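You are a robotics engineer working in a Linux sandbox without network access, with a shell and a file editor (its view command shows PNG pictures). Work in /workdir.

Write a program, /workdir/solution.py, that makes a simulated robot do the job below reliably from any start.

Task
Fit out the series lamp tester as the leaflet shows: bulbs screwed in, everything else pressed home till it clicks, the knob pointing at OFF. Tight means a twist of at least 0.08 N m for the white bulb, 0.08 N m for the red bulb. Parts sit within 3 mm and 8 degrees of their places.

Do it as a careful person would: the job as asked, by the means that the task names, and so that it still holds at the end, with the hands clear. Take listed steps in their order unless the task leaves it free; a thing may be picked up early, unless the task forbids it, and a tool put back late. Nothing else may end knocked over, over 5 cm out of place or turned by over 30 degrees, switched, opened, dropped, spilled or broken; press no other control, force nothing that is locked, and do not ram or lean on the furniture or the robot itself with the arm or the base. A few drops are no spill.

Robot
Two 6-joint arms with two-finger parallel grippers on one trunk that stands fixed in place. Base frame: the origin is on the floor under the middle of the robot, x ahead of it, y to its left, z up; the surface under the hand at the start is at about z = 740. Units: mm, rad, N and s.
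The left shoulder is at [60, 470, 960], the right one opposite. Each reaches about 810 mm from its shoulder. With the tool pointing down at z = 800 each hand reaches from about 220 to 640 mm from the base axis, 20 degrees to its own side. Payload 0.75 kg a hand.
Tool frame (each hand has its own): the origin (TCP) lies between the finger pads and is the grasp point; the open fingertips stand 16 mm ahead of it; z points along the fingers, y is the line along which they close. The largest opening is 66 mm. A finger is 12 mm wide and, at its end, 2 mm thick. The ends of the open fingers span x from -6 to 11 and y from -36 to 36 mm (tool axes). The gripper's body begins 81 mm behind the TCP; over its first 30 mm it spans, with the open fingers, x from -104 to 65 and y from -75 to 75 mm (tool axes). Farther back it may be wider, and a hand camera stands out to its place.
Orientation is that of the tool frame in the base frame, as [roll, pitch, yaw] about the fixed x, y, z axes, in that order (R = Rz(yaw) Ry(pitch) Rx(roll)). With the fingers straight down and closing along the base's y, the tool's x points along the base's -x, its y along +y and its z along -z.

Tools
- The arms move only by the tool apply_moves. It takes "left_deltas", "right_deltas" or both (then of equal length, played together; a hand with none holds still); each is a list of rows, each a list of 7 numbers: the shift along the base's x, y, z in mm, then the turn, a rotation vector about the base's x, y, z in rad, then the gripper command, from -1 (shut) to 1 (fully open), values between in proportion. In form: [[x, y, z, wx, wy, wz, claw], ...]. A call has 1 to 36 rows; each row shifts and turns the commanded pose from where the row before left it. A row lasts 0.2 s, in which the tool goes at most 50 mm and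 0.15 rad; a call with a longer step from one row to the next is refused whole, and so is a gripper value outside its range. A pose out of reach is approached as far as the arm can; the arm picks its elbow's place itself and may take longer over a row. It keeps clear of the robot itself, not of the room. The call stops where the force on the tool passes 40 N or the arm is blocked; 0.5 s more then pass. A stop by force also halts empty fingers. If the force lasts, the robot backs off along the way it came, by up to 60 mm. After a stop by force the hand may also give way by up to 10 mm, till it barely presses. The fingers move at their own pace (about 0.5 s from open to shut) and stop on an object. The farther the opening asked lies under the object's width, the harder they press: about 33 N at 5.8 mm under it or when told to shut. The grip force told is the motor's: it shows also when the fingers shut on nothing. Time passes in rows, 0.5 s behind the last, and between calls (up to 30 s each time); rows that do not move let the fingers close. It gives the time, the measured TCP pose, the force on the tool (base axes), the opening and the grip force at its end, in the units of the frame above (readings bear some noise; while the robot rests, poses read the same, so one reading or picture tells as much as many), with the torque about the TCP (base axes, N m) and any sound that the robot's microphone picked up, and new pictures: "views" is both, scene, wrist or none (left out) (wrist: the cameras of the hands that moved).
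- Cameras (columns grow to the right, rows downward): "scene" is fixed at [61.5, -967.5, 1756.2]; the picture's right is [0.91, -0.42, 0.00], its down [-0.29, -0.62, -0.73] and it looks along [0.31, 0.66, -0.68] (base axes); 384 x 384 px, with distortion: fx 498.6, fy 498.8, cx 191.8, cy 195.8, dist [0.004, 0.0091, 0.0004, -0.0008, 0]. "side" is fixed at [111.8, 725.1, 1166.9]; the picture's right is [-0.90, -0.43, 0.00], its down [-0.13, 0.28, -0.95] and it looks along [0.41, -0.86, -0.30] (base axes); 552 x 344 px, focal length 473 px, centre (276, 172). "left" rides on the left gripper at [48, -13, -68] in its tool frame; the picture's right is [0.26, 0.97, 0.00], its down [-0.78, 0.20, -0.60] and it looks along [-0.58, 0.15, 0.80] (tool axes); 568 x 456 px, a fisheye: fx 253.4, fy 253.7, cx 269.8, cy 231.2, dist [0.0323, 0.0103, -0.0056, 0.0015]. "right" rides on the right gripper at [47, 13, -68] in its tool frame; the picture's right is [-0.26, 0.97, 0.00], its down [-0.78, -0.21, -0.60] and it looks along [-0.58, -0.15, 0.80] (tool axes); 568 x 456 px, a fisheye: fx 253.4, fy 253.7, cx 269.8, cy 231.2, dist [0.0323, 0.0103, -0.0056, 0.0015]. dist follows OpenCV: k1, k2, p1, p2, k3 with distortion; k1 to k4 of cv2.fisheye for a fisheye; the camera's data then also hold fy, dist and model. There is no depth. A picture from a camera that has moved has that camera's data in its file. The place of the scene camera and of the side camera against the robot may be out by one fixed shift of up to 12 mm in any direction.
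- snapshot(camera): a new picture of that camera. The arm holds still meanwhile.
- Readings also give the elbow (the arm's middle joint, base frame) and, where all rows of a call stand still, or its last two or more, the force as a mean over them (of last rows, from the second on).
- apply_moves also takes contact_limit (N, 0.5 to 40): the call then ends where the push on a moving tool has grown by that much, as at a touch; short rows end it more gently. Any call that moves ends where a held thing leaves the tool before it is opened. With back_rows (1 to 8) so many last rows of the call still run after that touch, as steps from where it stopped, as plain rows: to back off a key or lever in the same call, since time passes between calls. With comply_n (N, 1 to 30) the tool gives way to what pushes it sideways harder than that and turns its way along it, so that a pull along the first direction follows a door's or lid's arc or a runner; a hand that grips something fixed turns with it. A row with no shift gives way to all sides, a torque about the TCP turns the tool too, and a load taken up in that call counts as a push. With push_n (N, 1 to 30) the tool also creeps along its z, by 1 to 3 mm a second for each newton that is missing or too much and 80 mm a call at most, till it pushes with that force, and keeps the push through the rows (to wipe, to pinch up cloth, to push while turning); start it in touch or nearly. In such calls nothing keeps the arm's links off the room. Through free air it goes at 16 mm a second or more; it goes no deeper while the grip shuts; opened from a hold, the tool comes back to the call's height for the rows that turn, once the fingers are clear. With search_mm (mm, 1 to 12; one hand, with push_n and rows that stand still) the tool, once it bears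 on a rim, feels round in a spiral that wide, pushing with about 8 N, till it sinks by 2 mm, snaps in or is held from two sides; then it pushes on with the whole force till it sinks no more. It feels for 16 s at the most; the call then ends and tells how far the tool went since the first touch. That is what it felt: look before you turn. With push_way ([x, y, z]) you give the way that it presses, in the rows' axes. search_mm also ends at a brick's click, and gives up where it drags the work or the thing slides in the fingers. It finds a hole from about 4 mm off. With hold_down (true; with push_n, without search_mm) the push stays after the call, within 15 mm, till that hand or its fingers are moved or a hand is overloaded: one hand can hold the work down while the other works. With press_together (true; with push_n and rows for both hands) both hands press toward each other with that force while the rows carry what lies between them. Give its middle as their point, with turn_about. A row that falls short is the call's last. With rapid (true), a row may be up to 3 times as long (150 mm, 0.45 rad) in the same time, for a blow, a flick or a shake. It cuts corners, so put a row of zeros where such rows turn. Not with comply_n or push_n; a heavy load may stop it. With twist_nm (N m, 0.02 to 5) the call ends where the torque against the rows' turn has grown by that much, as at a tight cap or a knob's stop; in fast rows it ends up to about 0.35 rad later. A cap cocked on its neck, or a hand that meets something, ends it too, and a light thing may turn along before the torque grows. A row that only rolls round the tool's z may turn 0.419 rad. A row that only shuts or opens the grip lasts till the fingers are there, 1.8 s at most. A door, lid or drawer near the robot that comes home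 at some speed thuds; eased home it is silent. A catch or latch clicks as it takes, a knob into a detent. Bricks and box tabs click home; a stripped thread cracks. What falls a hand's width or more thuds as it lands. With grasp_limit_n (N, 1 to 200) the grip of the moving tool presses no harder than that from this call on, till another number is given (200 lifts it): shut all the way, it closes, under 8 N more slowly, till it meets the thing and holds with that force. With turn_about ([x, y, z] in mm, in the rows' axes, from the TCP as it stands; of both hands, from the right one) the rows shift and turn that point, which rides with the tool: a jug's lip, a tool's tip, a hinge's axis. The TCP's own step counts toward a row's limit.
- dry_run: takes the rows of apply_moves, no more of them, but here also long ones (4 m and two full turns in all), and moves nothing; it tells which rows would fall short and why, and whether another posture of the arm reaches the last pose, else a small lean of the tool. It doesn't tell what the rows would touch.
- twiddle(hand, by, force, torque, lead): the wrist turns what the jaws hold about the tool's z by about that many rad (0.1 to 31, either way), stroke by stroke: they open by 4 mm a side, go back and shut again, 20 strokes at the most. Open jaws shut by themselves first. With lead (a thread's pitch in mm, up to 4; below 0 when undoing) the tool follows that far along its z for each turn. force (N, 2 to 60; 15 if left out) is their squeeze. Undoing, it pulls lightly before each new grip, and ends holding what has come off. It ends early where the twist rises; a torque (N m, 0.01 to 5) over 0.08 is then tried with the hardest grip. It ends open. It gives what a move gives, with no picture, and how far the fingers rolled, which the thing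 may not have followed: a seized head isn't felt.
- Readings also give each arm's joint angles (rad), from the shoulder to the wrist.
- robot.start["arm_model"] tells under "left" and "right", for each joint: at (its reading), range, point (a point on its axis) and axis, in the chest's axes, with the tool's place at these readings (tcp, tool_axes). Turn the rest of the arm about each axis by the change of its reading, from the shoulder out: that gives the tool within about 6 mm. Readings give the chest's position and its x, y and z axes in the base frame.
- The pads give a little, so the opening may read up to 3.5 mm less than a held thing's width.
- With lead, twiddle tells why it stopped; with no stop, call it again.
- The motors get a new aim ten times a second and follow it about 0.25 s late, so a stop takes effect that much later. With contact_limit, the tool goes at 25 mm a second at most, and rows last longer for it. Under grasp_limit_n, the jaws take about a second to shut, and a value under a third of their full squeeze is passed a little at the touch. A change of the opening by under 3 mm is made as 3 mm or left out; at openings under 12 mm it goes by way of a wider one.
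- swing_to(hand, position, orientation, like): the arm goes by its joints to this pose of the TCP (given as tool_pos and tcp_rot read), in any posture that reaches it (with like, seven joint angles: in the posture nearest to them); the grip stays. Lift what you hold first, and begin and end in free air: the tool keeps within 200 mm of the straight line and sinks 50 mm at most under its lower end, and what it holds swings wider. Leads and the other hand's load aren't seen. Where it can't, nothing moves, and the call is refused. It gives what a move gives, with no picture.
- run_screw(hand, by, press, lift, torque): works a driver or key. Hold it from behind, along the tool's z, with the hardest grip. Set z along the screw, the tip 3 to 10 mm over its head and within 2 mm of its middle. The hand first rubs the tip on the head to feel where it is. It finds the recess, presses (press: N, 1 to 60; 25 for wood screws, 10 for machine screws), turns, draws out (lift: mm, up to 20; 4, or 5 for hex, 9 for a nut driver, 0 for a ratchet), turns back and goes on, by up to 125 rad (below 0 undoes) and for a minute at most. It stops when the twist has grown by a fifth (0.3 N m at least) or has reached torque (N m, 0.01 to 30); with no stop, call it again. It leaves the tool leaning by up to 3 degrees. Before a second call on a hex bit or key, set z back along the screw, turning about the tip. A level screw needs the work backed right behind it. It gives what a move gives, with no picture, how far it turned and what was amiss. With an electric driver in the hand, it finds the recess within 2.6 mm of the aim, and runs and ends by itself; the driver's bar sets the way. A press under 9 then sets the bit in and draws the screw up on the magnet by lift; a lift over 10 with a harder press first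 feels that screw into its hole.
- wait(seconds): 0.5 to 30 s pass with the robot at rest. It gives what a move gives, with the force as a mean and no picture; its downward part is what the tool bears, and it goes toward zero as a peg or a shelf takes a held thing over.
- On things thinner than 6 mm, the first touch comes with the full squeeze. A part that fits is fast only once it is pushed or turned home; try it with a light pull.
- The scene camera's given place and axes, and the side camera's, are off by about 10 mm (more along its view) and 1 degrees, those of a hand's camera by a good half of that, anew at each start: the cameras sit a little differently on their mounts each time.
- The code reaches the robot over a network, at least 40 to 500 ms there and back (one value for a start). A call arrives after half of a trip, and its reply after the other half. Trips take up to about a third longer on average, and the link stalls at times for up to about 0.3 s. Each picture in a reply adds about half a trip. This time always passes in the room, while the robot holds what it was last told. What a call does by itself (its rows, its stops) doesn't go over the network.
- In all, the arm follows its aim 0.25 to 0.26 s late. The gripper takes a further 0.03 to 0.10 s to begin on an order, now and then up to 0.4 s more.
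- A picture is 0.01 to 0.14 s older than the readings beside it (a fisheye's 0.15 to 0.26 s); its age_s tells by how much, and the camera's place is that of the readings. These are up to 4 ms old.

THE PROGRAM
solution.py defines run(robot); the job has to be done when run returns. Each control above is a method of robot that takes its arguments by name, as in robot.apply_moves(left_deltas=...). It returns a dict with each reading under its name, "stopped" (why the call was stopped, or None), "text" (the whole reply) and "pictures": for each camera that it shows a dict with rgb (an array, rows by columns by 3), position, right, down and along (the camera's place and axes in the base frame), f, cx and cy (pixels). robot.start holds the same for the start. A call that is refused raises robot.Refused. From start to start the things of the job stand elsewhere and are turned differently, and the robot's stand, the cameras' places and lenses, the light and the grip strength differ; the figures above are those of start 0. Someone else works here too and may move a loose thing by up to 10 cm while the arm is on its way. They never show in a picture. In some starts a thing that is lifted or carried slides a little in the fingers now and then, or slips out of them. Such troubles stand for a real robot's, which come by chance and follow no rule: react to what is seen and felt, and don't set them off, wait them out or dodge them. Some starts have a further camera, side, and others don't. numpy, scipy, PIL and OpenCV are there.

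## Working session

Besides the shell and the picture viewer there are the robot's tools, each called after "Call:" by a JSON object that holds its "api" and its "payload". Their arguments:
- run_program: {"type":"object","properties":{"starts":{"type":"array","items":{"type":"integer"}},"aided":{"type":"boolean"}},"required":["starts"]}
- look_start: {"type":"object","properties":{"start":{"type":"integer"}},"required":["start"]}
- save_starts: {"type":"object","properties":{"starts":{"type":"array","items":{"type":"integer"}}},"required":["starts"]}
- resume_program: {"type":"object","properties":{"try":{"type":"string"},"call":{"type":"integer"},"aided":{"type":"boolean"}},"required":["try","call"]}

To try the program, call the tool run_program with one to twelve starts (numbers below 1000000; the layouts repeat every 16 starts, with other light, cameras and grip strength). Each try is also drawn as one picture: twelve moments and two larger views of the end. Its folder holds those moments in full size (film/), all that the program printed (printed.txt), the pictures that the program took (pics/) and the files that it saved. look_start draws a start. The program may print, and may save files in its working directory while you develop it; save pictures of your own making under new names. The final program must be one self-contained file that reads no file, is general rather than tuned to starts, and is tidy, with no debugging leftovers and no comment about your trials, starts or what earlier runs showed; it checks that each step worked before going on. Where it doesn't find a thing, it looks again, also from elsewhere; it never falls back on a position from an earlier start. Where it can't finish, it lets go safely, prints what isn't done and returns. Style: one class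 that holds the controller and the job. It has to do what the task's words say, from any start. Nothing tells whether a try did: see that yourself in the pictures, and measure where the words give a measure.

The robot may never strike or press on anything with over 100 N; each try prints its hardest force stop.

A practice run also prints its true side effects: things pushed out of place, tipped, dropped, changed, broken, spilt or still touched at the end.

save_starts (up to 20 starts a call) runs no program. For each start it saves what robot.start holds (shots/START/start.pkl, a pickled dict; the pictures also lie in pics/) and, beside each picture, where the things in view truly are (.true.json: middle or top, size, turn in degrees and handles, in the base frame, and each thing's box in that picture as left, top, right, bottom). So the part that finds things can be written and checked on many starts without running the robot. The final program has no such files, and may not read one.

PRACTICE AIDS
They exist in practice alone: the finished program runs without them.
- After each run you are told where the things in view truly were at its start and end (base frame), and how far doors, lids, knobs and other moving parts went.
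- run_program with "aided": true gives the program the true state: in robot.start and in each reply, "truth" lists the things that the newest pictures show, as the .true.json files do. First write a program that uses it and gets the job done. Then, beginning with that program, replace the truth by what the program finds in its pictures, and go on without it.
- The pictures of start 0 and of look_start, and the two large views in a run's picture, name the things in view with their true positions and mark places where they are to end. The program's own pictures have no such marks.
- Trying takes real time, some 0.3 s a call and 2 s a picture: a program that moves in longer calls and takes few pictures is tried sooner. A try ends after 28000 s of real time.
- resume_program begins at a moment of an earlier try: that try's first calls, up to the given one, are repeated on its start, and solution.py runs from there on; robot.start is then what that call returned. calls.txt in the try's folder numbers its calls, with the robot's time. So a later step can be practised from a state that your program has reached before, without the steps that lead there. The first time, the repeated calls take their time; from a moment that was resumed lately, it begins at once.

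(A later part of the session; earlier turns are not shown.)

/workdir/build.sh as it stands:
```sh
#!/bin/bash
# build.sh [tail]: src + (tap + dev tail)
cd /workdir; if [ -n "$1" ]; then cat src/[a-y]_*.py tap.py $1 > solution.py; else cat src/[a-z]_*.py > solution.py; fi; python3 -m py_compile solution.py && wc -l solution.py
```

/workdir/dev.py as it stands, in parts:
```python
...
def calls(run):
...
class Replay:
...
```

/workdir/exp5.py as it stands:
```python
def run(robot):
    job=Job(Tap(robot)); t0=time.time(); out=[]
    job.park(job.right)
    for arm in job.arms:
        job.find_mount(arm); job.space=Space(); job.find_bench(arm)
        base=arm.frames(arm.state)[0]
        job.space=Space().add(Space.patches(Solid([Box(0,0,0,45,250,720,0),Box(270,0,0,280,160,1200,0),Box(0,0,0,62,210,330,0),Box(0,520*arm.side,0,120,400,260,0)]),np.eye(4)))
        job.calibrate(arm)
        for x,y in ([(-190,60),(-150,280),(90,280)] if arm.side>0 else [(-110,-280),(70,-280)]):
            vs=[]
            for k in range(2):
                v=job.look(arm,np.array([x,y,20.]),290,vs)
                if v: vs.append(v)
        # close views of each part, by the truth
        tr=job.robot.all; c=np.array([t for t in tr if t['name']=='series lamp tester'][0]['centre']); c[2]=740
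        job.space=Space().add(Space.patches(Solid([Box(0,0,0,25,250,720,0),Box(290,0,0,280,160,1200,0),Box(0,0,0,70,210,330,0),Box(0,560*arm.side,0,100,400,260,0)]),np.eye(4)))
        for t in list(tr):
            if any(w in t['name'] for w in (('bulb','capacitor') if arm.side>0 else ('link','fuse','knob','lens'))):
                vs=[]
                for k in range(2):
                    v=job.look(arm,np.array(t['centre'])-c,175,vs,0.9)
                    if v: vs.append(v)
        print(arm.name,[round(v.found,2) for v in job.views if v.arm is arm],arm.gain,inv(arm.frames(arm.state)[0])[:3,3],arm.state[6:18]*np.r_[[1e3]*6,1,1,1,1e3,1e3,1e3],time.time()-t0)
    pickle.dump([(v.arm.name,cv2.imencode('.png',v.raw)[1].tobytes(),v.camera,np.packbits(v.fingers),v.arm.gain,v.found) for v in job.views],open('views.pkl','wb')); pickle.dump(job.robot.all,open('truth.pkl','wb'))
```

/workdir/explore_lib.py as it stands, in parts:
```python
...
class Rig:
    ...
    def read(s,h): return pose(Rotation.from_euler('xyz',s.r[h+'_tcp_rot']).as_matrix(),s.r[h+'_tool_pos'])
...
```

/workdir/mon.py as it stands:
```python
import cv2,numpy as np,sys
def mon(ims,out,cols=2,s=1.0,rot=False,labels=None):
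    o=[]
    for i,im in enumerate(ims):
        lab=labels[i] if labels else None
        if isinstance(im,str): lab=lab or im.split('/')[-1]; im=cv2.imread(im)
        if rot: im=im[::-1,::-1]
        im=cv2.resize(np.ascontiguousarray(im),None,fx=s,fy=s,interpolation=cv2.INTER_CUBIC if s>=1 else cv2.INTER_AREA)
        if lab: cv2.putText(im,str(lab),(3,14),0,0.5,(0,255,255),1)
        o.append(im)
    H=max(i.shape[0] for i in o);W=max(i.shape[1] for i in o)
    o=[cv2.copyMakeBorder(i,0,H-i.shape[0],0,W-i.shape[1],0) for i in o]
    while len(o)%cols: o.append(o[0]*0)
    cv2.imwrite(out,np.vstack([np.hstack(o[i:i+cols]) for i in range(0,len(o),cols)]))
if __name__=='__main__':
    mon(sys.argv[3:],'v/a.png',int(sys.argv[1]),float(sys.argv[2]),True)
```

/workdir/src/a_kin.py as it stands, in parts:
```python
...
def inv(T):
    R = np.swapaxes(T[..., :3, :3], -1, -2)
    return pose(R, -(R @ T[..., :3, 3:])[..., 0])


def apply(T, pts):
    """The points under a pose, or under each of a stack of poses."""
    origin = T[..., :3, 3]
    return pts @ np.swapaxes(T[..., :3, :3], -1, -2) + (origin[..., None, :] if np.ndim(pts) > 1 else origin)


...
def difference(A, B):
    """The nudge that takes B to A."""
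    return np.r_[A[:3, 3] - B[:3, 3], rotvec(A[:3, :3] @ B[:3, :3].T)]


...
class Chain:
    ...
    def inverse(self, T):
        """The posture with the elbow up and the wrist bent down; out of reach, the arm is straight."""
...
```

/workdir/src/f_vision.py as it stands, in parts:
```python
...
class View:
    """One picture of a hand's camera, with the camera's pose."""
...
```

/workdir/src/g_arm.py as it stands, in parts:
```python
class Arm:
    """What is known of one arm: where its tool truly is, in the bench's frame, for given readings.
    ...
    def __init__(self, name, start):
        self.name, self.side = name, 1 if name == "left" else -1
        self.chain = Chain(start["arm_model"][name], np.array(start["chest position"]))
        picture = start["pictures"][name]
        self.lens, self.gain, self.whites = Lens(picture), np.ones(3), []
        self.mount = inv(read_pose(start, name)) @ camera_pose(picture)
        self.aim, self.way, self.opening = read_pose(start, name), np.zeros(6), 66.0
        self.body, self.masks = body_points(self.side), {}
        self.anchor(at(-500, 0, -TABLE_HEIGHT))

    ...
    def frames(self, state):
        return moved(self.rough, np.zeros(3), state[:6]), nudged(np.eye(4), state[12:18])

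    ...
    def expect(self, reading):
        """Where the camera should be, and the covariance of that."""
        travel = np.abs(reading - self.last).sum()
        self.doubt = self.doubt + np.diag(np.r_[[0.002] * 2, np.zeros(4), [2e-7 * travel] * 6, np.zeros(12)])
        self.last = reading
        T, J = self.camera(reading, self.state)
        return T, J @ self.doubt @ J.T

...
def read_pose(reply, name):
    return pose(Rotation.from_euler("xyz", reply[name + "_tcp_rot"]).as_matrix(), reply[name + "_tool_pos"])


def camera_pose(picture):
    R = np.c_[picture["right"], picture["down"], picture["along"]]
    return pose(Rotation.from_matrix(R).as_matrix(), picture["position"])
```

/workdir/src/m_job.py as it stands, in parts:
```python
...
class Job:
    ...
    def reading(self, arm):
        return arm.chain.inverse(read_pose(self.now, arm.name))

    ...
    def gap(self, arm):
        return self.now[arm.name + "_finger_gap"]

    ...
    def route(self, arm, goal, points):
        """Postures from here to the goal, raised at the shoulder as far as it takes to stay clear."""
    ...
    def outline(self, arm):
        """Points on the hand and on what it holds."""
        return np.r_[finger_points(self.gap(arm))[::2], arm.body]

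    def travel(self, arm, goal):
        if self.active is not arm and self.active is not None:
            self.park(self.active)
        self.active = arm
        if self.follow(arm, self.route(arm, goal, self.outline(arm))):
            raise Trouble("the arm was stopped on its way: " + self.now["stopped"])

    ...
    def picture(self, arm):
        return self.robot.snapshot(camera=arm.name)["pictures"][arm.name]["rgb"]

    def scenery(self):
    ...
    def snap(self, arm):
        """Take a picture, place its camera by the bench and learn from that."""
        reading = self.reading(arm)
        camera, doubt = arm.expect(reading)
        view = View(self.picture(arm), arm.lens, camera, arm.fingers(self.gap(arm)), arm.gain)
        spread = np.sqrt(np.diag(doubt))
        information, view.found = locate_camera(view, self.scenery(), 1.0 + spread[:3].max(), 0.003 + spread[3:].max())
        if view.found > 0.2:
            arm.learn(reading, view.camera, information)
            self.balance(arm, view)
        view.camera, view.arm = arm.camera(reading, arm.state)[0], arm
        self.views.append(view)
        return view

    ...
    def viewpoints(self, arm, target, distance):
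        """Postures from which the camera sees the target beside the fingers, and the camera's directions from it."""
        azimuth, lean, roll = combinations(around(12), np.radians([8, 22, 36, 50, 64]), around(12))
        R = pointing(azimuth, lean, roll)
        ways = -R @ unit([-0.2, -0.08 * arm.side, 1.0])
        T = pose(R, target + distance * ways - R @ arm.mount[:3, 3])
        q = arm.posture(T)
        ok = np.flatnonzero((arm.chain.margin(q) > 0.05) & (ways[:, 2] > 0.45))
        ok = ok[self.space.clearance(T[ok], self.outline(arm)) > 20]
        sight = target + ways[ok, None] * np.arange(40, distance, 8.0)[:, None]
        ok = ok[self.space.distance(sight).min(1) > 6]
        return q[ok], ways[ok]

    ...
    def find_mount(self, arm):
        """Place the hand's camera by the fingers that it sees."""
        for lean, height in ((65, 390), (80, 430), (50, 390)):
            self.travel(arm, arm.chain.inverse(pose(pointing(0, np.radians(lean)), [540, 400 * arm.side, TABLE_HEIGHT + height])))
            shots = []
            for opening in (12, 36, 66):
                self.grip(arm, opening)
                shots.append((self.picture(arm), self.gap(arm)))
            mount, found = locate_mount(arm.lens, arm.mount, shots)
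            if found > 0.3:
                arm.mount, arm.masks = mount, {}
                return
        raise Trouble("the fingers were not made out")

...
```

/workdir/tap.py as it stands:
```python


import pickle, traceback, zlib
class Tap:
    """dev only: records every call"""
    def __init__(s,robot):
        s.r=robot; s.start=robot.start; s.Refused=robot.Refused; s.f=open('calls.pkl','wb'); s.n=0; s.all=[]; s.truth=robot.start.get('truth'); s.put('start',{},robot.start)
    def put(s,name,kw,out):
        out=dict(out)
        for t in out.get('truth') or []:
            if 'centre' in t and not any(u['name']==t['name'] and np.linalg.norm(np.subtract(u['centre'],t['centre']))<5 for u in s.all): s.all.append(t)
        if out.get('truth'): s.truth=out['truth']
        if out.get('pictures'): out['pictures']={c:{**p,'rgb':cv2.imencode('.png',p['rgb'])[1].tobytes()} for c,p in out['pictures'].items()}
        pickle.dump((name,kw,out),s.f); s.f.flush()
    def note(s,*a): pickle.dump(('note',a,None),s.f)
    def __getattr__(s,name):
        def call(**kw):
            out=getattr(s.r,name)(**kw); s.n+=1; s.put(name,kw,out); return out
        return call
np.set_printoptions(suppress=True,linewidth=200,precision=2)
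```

View /workdir/v/a.png

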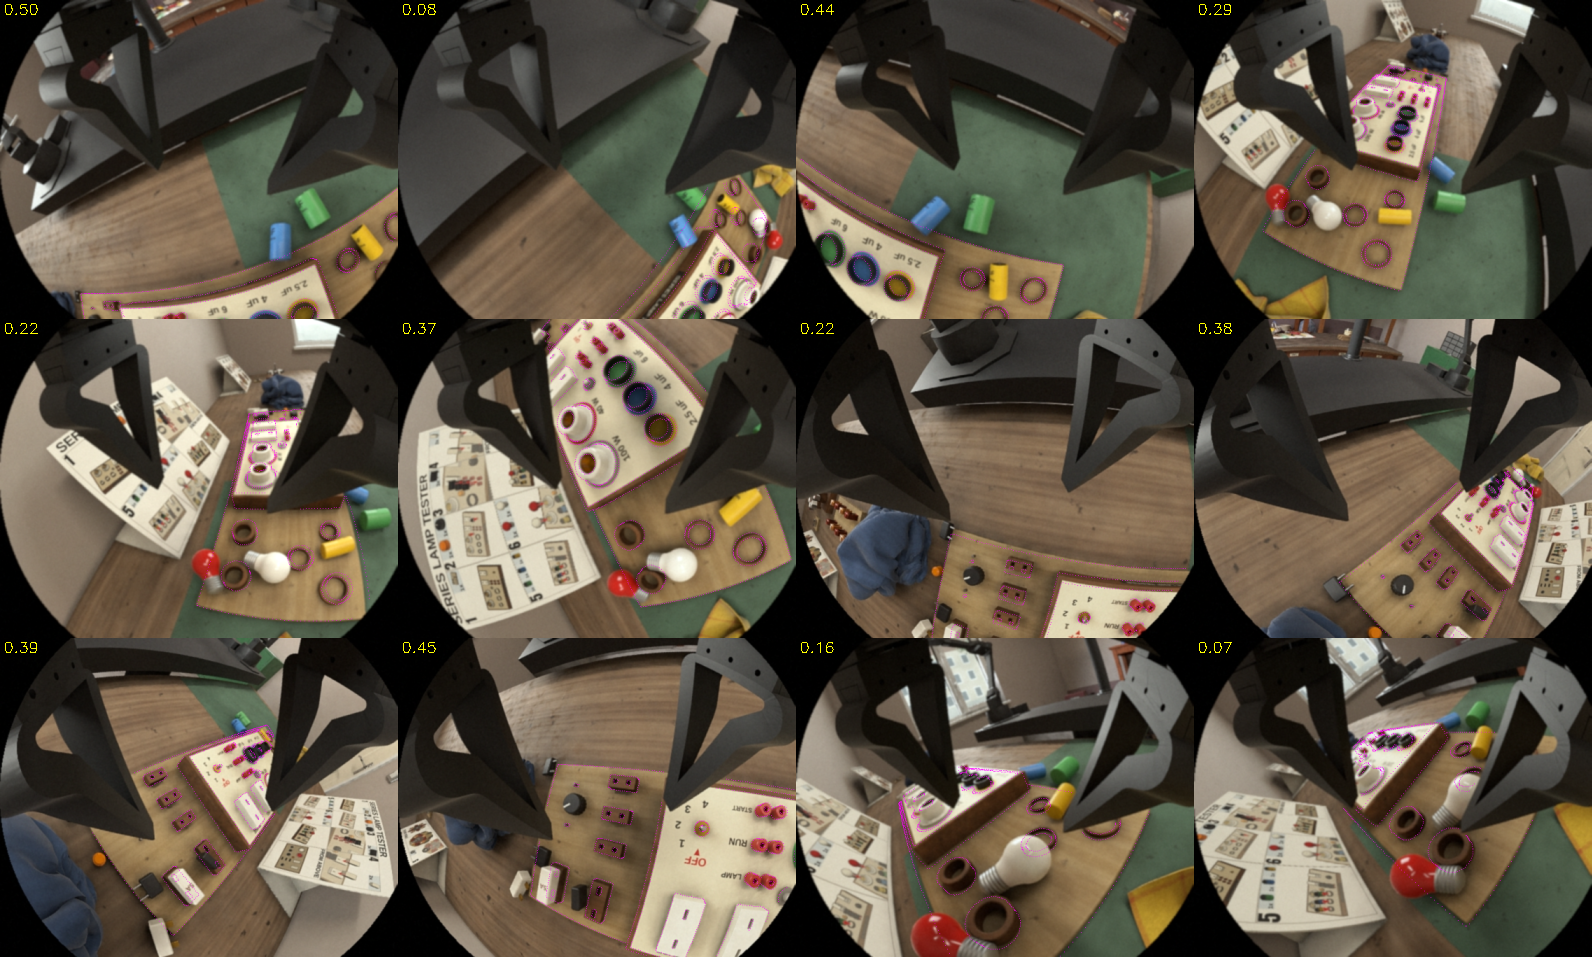

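```bash
cd /workdir && cat > t15.py <<'EOF'
from dev import *
C=calls('008_start0'); st=C[0][2]; M={h:inv(read_pose(st,h))@camera_pose(st['pictures'][h]) for h in('left','right')}
n=0
for a,b in zip(C,C[1:]):
    if b[0]=='snapshot' and n<16:
        h=b[1]['camera']; p=b[2]['pictures'][h]; d=difference(camera_pose(p)@inv(M[h]),read_pose(a[2],h)); n+=1
        print(d[:3],d[3:]*1e3,p.get('age_s'),len(a[1][h+'_deltas']),np.array(a[1][h+'_deltas'][-1]))
print(b[2]['text'][:300], p.keys())
EOF
python3 t15.py
```

```text
[ 0.1  -0.26 -0.44] [-0.53  0.43 -0.38] 0.218 2 [ 0.    0.    0.    0.    0.    0.   -0.64]
[-0.05  0.04 -0.46] [-0.65  0.67  0.66] 0.216 2 [0.   0.   0.   0.   0.   0.   0.09]
[-0.05  0.14 -0.4 ] [-0.13  1.11  2.44] 0.227 2 [0. 0. 0. 0. 0. 0. 1.]
[-0.12 -0.48 -0.29] [0.3  3.83 1.46] 0.241 12 [-23.19 -24.88 -10.6    0.01   0.07  -0.02   1.  ]
[ 0.13 -0.31 -0.87] [-1.97 -2.18 -1.62] 0.226 3 [ -1.85  -9.53 -30.11  -0.05  -0.05  -0.05   1.  ]
[ 0.14 -0.5   0.09] [-0.93  2.51  1.05] 0.212 4 [18.25  1.38 -2.82 -0.09  0.02 -0.03  1.  ]
[-0.02  0.65  0.09] [2.92 1.57 0.08] 0.232 5 [ 1.42  4.67 13.07  0.08 -0.02 -0.07  1.  ]
[-0.02  0.35 -0.44] [ 0.47  1.09 -0.41] 0.239 12 [ -8.99 -12.73   2.22   0.06  -0.07  -0.08   1.  ]
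[0.22 0.4  0.6 ] [ 0.9   0.66 -1.74] 0.237 12 [-16.2    8.12 -11.11   0.09  -0.01  -0.1    1.  ]
[ 0.43 -0.33  0.15] [-1.67  2.93  0.9 ] 0.212 14 [-0.58 -6.64  1.88  0.03  0.03 -0.09  1.  ]
[0.42 0.11 0.35] [-2.58  3.9   2.18] 0.24 7 [-18.09  -1.98  18.98  -0.06   0.1    0.02   1.  ]
[ 0.92 -0.21 -0.02] [ 0.34 -0.95 -0.08] 0.234 7 [-13.93  -9.64   0.85   0.05  -0.08  -0.06   1.  ]
[0.59 0.25 0.38] [-2.01  0.3   3.96] 0.21 9 [ 9.27 16.6   0.9   0.01 -0.01  0.12  1.  ]
[0.38 0.2  0.23] [-2.79  1.15  1.14] 0.231 13 [ 6.39  9.43  3.32 -0.03  0.01  0.12  1.  ]
[1.1  0.29 0.21] [-1.52 -1.77  0.3 ] 0.233 4 [35.18  9.52  4.89 -0.02 -0.11  0.    1.  ]
[0.8  0.38 0.34] [2.43 0.36 0.3 ] 0.218 9 [-10.24 -21.14   1.94   0.07  -0.07  -0.06   1.  ]
taken dict_keys(['position', 'right', 'down', 'along', 'f', 'cx', 'cy', 'fy', 'dist', 'model', 'age_s', 'rgb'])
```

```bash
cd /workdir && python3 - <<'EOF'
s=open('src/m_job.py').read()
s=s.replace('''        return self.robot.snapshot(camera=arm.name)["pictures"][arm.name]["rgb"]
''','''        """A new picture of the resting hand's camera, and the joint readings that go with it."""
        picture = self.robot.snapshot(camera=arm.name)["pictures"][arm.name]
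        return picture["rgb"], arm.chain.inverse(camera_pose(picture) @ inv(arm.given_mount))
''')
s=s.replace('''        reading = self.reading(arm)
        camera, doubt = arm.expect(reading)
        view = View(self.picture(arm), ''','''        rgb, reading = self.picture(arm)
        camera, doubt = arm.expect(reading)
        view = View(rgb, ''')
s=s.replace("shots.append((self.picture(arm), self.gap(arm)))","shots.append((self.picture(arm)[0], self.gap(arm)))")
s=s.replace('''            reading = self.reading(arm)
            view = View(self.picture(arm), ''','''            rgb, reading = self.picture(arm)
            view = View(rgb, ''')
s=s.replace("self.route(arm, goal, self.outline(arm))):","self.route(arm, goal, self.outline(arm)), still=3):")
s=s.replace("[-0.2, -0.08 * arm.side, 1.0]","[-0.33, 0.1 * arm.side, 1.0]")
s=s.replace("view.found > 0.2:","view.found > 0.15:")
open('src/m_job.py','w').write(s)
s=open('src/g_arm.py').read()
s=s.replace("self.mount = inv(read_pose","self.mount = self.given_mount = inv(read_pose")
open('src/g_arm.py','w').write(s)
s=open('exp5.py').read()
s=s.replace("[round(v.found,2) for v in job.views if v.arm is arm],arm.gain,inv(arm.frames(arm.state)[0])[:3,3],arm.state[6:18]*np.r_[[1e3]*6,1,1,1,1e3,1e3,1e3],time.time()-t0","np.percentile([v.found for v in job.views if v.arm is arm],[10,50]),inv(arm.frames(arm.state)[0])[:3,3]")
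open('exp5.py','w').write(s)
EOF
./build.sh exp5.py
```

```text
1074 solution.py
```

Call:
{"api": "run_program", "payload": {"starts": [0], "aided": true}}

```text
start 0: the program ran to its end; ended at 209 s after 112 calls; force stops 0; side effects: none; picture: runs/009_start0/film.png
truly, at the start (base frame, mm): white bulb middle [590.0, 219.0, 769.0], turned 25.0 degrees; red bulb middle [674.0, 241.0, 768.0], turned 176.0 degrees; china fuse carrier middle [670.0, -437.0, 757.0], turned -90.0 degrees; china fuse carrier middle [630.0, -365.0, 768.0], turned -90.0 degrees; yellow test capacitor middle [476.0, 186.0, 762.0], turned -76.0 degrees; blue test capacitor middle [415.0, 66.0, 760.0], turned 128.0 degrees; green test capacitor middle [389.0, 131.0, 757.0], turned 4.0 degrees; black shorting link middle [625.0, -310.0, 768.0], turned 12.0 degrees; black shorting link middle [444.0, -431.0, 753.0], turned -1.0 degrees; black shorting link middle [598.0, -407.0, 755.0], turned 175.0 degrees; regulator knob middle [501.0, -359.0, 758.0], turned -144.0 degrees; orange neon lens middle [526.0, -438.0, 748.0], turned 96.0 degrees; series lamp tester middle [560.0, -65.0, 782.0], turned -90.0 degrees; tester job board middle [560.0, -65.0, 753.0], turned -90.0 degrees
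truly, at the end (base frame, mm): white bulb middle [590.0, 219.0, 769.0], turned 25.0 degrees; red bulb middle [674.0, 241.0, 768.0], turned 176.0 degrees; china fuse carrier middle [670.0, -437.0, 757.0], turned -90.0 degrees; china fuse carrier middle [630.0, -365.0, 768.0], turned -90.0 degrees; yellow test capacitor middle [476.0, 186.0, 762.0], turned -76.0 degrees; blue test capacitor middle [415.0, 66.0, 760.0], turned 128.0 degrees; green test capacitor middle [389.0, 131.0, 757.0], turned 4.0 degrees; black shorting link middle [625.0, -310.0, 768.0], turned 12.0 degrees; black shorting link middle [444.0, -431.0, 753.0], turned -1.0 degrees; black shorting link middle [598.0, -407.0, 755.0], turned 175.0 degrees; regulator knob middle [501.0, -359.0, 758.0], turned -144.0 degrees; orange neon lens middle [526.0, -438.0, 748.0], turned 96.0 degrees; blue work t-shirt middle [527.0, -562.0, 784.0], its own corners (two of the hem, then the upper outer ends) [[434.0, -570.0, 743.0], [537.0, -544.0, 742.0], [446.0, -687.0, 752.0], [459.0, -503.0, 741.0]], the middle of its top edge [636.0, -593.0, 744.0], 12% lying open; series lamp tester middle [560.0, -65.0, 782.0], turned -90.0 degrees; tester job board middle [560.0, -65.0, 753.0], turned -90.0 degrees; dark running coil middle [515.0, -870.0, 774.0], turned 0.0 degrees
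left [0.3  0.33] [568.42 -63.63 747.66]
right [0.31 0.37] [550.65 -57.49 747.11]
```

```bash
cd /workdir && cat > t14.py <<'EOF'
from dev import *
def learn(self,reading,camera,H,old=Arm.learn):
    T,J=self.camera(reading,self.state); d=difference(camera,T)
    old(self,reading,camera,H); T2,_=self.camera(reading,self.state)
    P=apply(inv(T),apply(T@inv(self.mount),np.array([0,0,60.])))
    print(self.name[0],'innov',d[:3],d[3:]*1e3,'ahead',np.linalg.norm(apply(camera,P)-apply(T,P)).round(1),'post',np.linalg.norm(apply(camera,P)-apply(T2,P)).round(1),reading.round(1))
Arm.learn=learn
class Tap:
    def __init__(s,r): s.r=r; s.start=r.start; s.all=pickle.load(open(f'runs/{sys.argv[1]}/truth.pkl','rb'))
    def __getattr__(s,n): return getattr(s.r,n)
exec(open('exp5.py').read().replace("pickle.dump","(lambda *a:0)").replace("open(","(lambda *a:0)("))
np.set_printoptions(precision=1)
try: run(Replay(sys.argv[1]))
except (Done,AssertionError) as e: print(repr(e))
EOF
python3 t14.py 009_start0 2>&1 | head -54
```

```text
l innov [-7.6  6.   3.7] [-38.6   0.7  29.7] ahead 9.6 post 0.1 [ 0.9  0.4  1.2 -0.2  1.2  0.9]
l innov [-2.5  0.6 -1.5] [-2.6 -0.  -0.2] ahead 3.0 post 0.0 [ 0.9  0.8  0.8 -0.2  1.2  0.9]
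l innov [-1.2  0.2 -2.3] [ 2.7 -3.6  4.4] ahead 2.4 post 0.2 [0.6 0.9 0.8 0.6 1.1 0.9]
l innov [ 0.5 -0.5 -0.1] [ 1.2 -0.2 -0.5] ahead 0.7 post 0.3 [0.4 0.8 1.3 1.3 1.1 0.7]
l innov [-0.4 -0.3 -0.7] [ 0.5 -3.2  0.9] ahead 0.5 post 0.2 [0.7 0.6 1.6 1.1 0.3 0.7]
l innov [ 0.9  0.9 -0.3] [2.2 0.8 1.8] ahead 1.6 post 0.1 [ 0.6  0.6  1.3  0.4  0.8 -2.3]
l innov [ 0.4  1.1 -0.3] [-1.6  0.4  1.7] ahead 1.1 post 0.2 [ 0.9  0.6  1.7 -1.   0.3 -1.4]
l innov [0.5 0.1 0.7] [-2.9  2.1 -1.7] ahead 0.9 post 0.5 [ 1.   0.3  1.6 -0.4  0.9 -1.3]
l innov [-0.9 -0.4  0.9] [-2.1 -1.4 -2.8] ahead 1.5 post 0.5 [ 1.5  0.6  1.5 -1.   1.2 -1.8]
l innov [ 0.4 -0.1  0.5] [ 3.6  1.5 -0.5] ahead 0.8 post 0.7 [ 1.1  0.2  1.8 -0.7  1.3 -1.8]
l innov [-0.8 -0.3  0.2] [ 1.7 -3.2  2.8] ahead 0.2 post 0.5 [ 0.4  0.2  1.7  0.1  1.2 -1.7]
l innov [-0.5 -1.   0.6] [ 1.1 -1.4  0.1] ahead 1.1 post 0.6 [ 0.5  0.4  1.6 -0.5  0.7 -1.8]
l innov [ 0.3 -0.7 -0.4] [ 4.4 -0.6 -0.1] ahead 0.4 post 0.3 [ 0.9  0.8  1.  -1.   1.3 -2.5]
l innov [-0.1 -0.6  0.4] [ 4.1 -0.1 -0.3] ahead 0.5 post 0.4 [ 0.6  0.8  1.1 -0.4  1.1 -2.4]
l innov [-0.3  0.1  1.1] [ 2.9 -0.1 -1.6] ahead 0.9 post 0.8 [ 0.1  0.8  1.2  0.7  1.2 -1.2]
l innov [0.4 1.2 1.5] [ 2.7 -1.7 -2. ] ahead 1.9 post 1.0 [ 0.3  0.8  1.   0.1  1.  -1.3]
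l innov [ 0.1 -0.5 -0.2] [ 1.2 -1.2 -0. ] ahead 0.5 post 0.2 [ 0.6  0.9  0.9 -0.7  1.1 -2.9]
l innov [-0.3 -0.5 -0.5] [ 3.2  1.6 -0.3] ahead 0.6 post 0.2 [ 0.7  1.   0.8 -0.3  1.7 -2.4]
l innov [-0.5 -0.1 -0.2] [ 1.  -1.8  0.9] ahead 0.3 post 0.1 [ 0.9  0.8  1.1 -0.6  1.4 -0. ]
l innov [-1.3  0.7 -2.2] [2.9 1.7 4.5] ahead 3.1 post 1.2 [ 0.9  0.8  1.  -0.1  1.4 -0.1]
l innov [ 1.8 -0.6  0.5] [-1.8  8.5 -1.5] ahead 1.5 post 0.6 [ 0.8  0.9  0.8  0.1  1.6 -2.9]
l innov [ 1.1 -0.6  0.6] [-0.4  6.4 -0.9] ahead 1.3 post 1.1 [ 0.8  1.   0.7 -0.1  1.8 -2.9]
l innov [ 0.2 -0.7 -0.1] [-0.6 -0.5 -0.8] ahead 0.9 post 0.4 [ 1.2  1.   0.9 -0.6  1.8 -0.9]
left [0.3 0.3] [568.4 -63.6 747.7]
r innov [ 1.5  4.  -2.2] [-24.3   0.8  27.6] ahead 4.7 post 0.0 [ 0.9  0.4  1.2 -0.2  1.2  1. ]
r innov [ 2.4  4.6 -1.7] [-9.5 21.  16.6] ahead 5.3 post 0.2 [0.6 0.4 1.4 0.2 1.  1. ]
r innov [2.  1.3 0.8] [-3.1  9.2  1.5] ahead 1.3 post 0.1 [0.2 0.6 1.5 1.  1.  0.8]
r innov [0.9 0.2 1.1] [-10.6  -2.7  -3.3] ahead 1.6 post 0.1 [ 0.2  0.6  1.3  0.7  1.2 -2.2]
r innov [-0.7 -0.2 -0.3] [ 1.8 -0.5  0.9] ahead 0.7 post 0.1 [ 0.8  0.6  1.2 -0.2  1.1 -2.3]
r innov [0.6 0.7 1. ] [-1.8  0.9 -0.4] ahead 1.1 post 0.3 [ 0.6  0.2  1.9 -0.1  0.4 -2. ]
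r innov [-0.4 -0.1 -0.2] [-2.5  2.1  1.5] ahead 0.8 post 0.0 [ 0.4  0.3  2.1  1.7  0.4 -1.1]
r innov [0.5 0.  1. ] [-1.8  2.5 -0.3] ahead 0.9 post 0.8 [ 0.3  0.1  1.8 -0.1  1.3 -1.2]
r innov [-0.1  0.4  0.5] [-2.3  0.3 -1.2] ahead 0.7 post 0.6 [ 0.8  0.1  1.9 -0.4  1.2  0.9]
r innov [-0.1  0.8  1. ] [-4.2  0.4 -1.7] ahead 1.2 post 0.7 [ 0.4  0.3  1.7 -0.2  0.8  1. ]
r innov [ 0.1 -0.   0.5] [-1.4 -1.5 -1.3] ahead 0.6 post 0.3 [0.1 0.5 1.3 0.2 1.1 2.7]
r innov [ 0.3  0.2 -0.1] [ 0.2 -0.   0.4] ahead 0.4 post 0.2 [ 0.1  0.7  1.3 -0.   0.7  2.7]
r innov [-0.4 -0.2  0.9] [-0.5  0.3  0.4] ahead 1.0 post 0.6 [ 0.2  0.6  1.6 -0.7  0.5  1.3]
r innov [-0.5  0.4  0.4] [-0.8 -0.1 -2. ] ahead 0.8 post 0.5 [ 0.2  0.5  1.5 -0.1  0.7  1.3]
r innov [-0.1 -0.  -0.8] [ 0.  -0.1  0.5] ahead 0.8 post 0.4 [0.  0.7 1.2 0.4 1.  2.4]
r innov [-0.3 -0.1 -0.5] [ 0.5 -1.6 -0.3] ahead 0.6 post 0.3 [0.1 0.7 1.2 0.4 1.  2.5]
r innov [ 0.4  0.8 -0.8] [-2.9  3.8 -3. ] ahead 0.9 post 0.3 [ 0.4  0.7  1.3 -0.3  0.9  1.6]
r innov [-0.8 -0.5  0.6] [-0.7  1.3 -0.5] ahead 1.3 post 0.6 [0.1 0.6 1.4 0.1 1.5 1.6]
r innov [0.3 0.1 0.3] [-0.9 -3.1  0.9] ahead 0.8 post 0.2 [ 0.1  0.2  2.1 -0.1  0.7  0.2]
r innov [-0.1  0.1  0.2] [-2.2 -0.2  1.5] ahead 0.3 post 0.3 [ 0.1  0.4  1.8 -0.1  0.5  0.2]
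r innov [0.3 0.7 0.1] [-2.   0.8  0.4] ahead 0.5 post 0.3 [ 0.1  0.7  1.3 -0.   1.1  2.8]
r innov [0.2 0.5 0. ] [-2.5  1.9 -1.1] ahead 0.3 post 0.2 [0.2 0.6 1.3 0.1 1.3 2.8]
r innov [ 0.1  0.7 -0.4] [-5.6  2.  -2.6] ahead 0.3 post 0.1 [ 0.5  0.6  1.5 -0.3  1.2  1.1]
r innov [0.1 0.1 1.1] [ 0.6 -0.4 -0.2] ahead 1.1 post 0.8 [ 0.1  0.6  1.4 -0.1  1.2  1.2]
r innov [-0.1  0.6 -0.3] [ 0.2 -0.8 -0.3] ahead 0.7 post 0.6 [-0.1  0.6  1.4  0.2  1.2 -1.7]
right [0.3 0.4] [550.7 -57.5 747.1]
```

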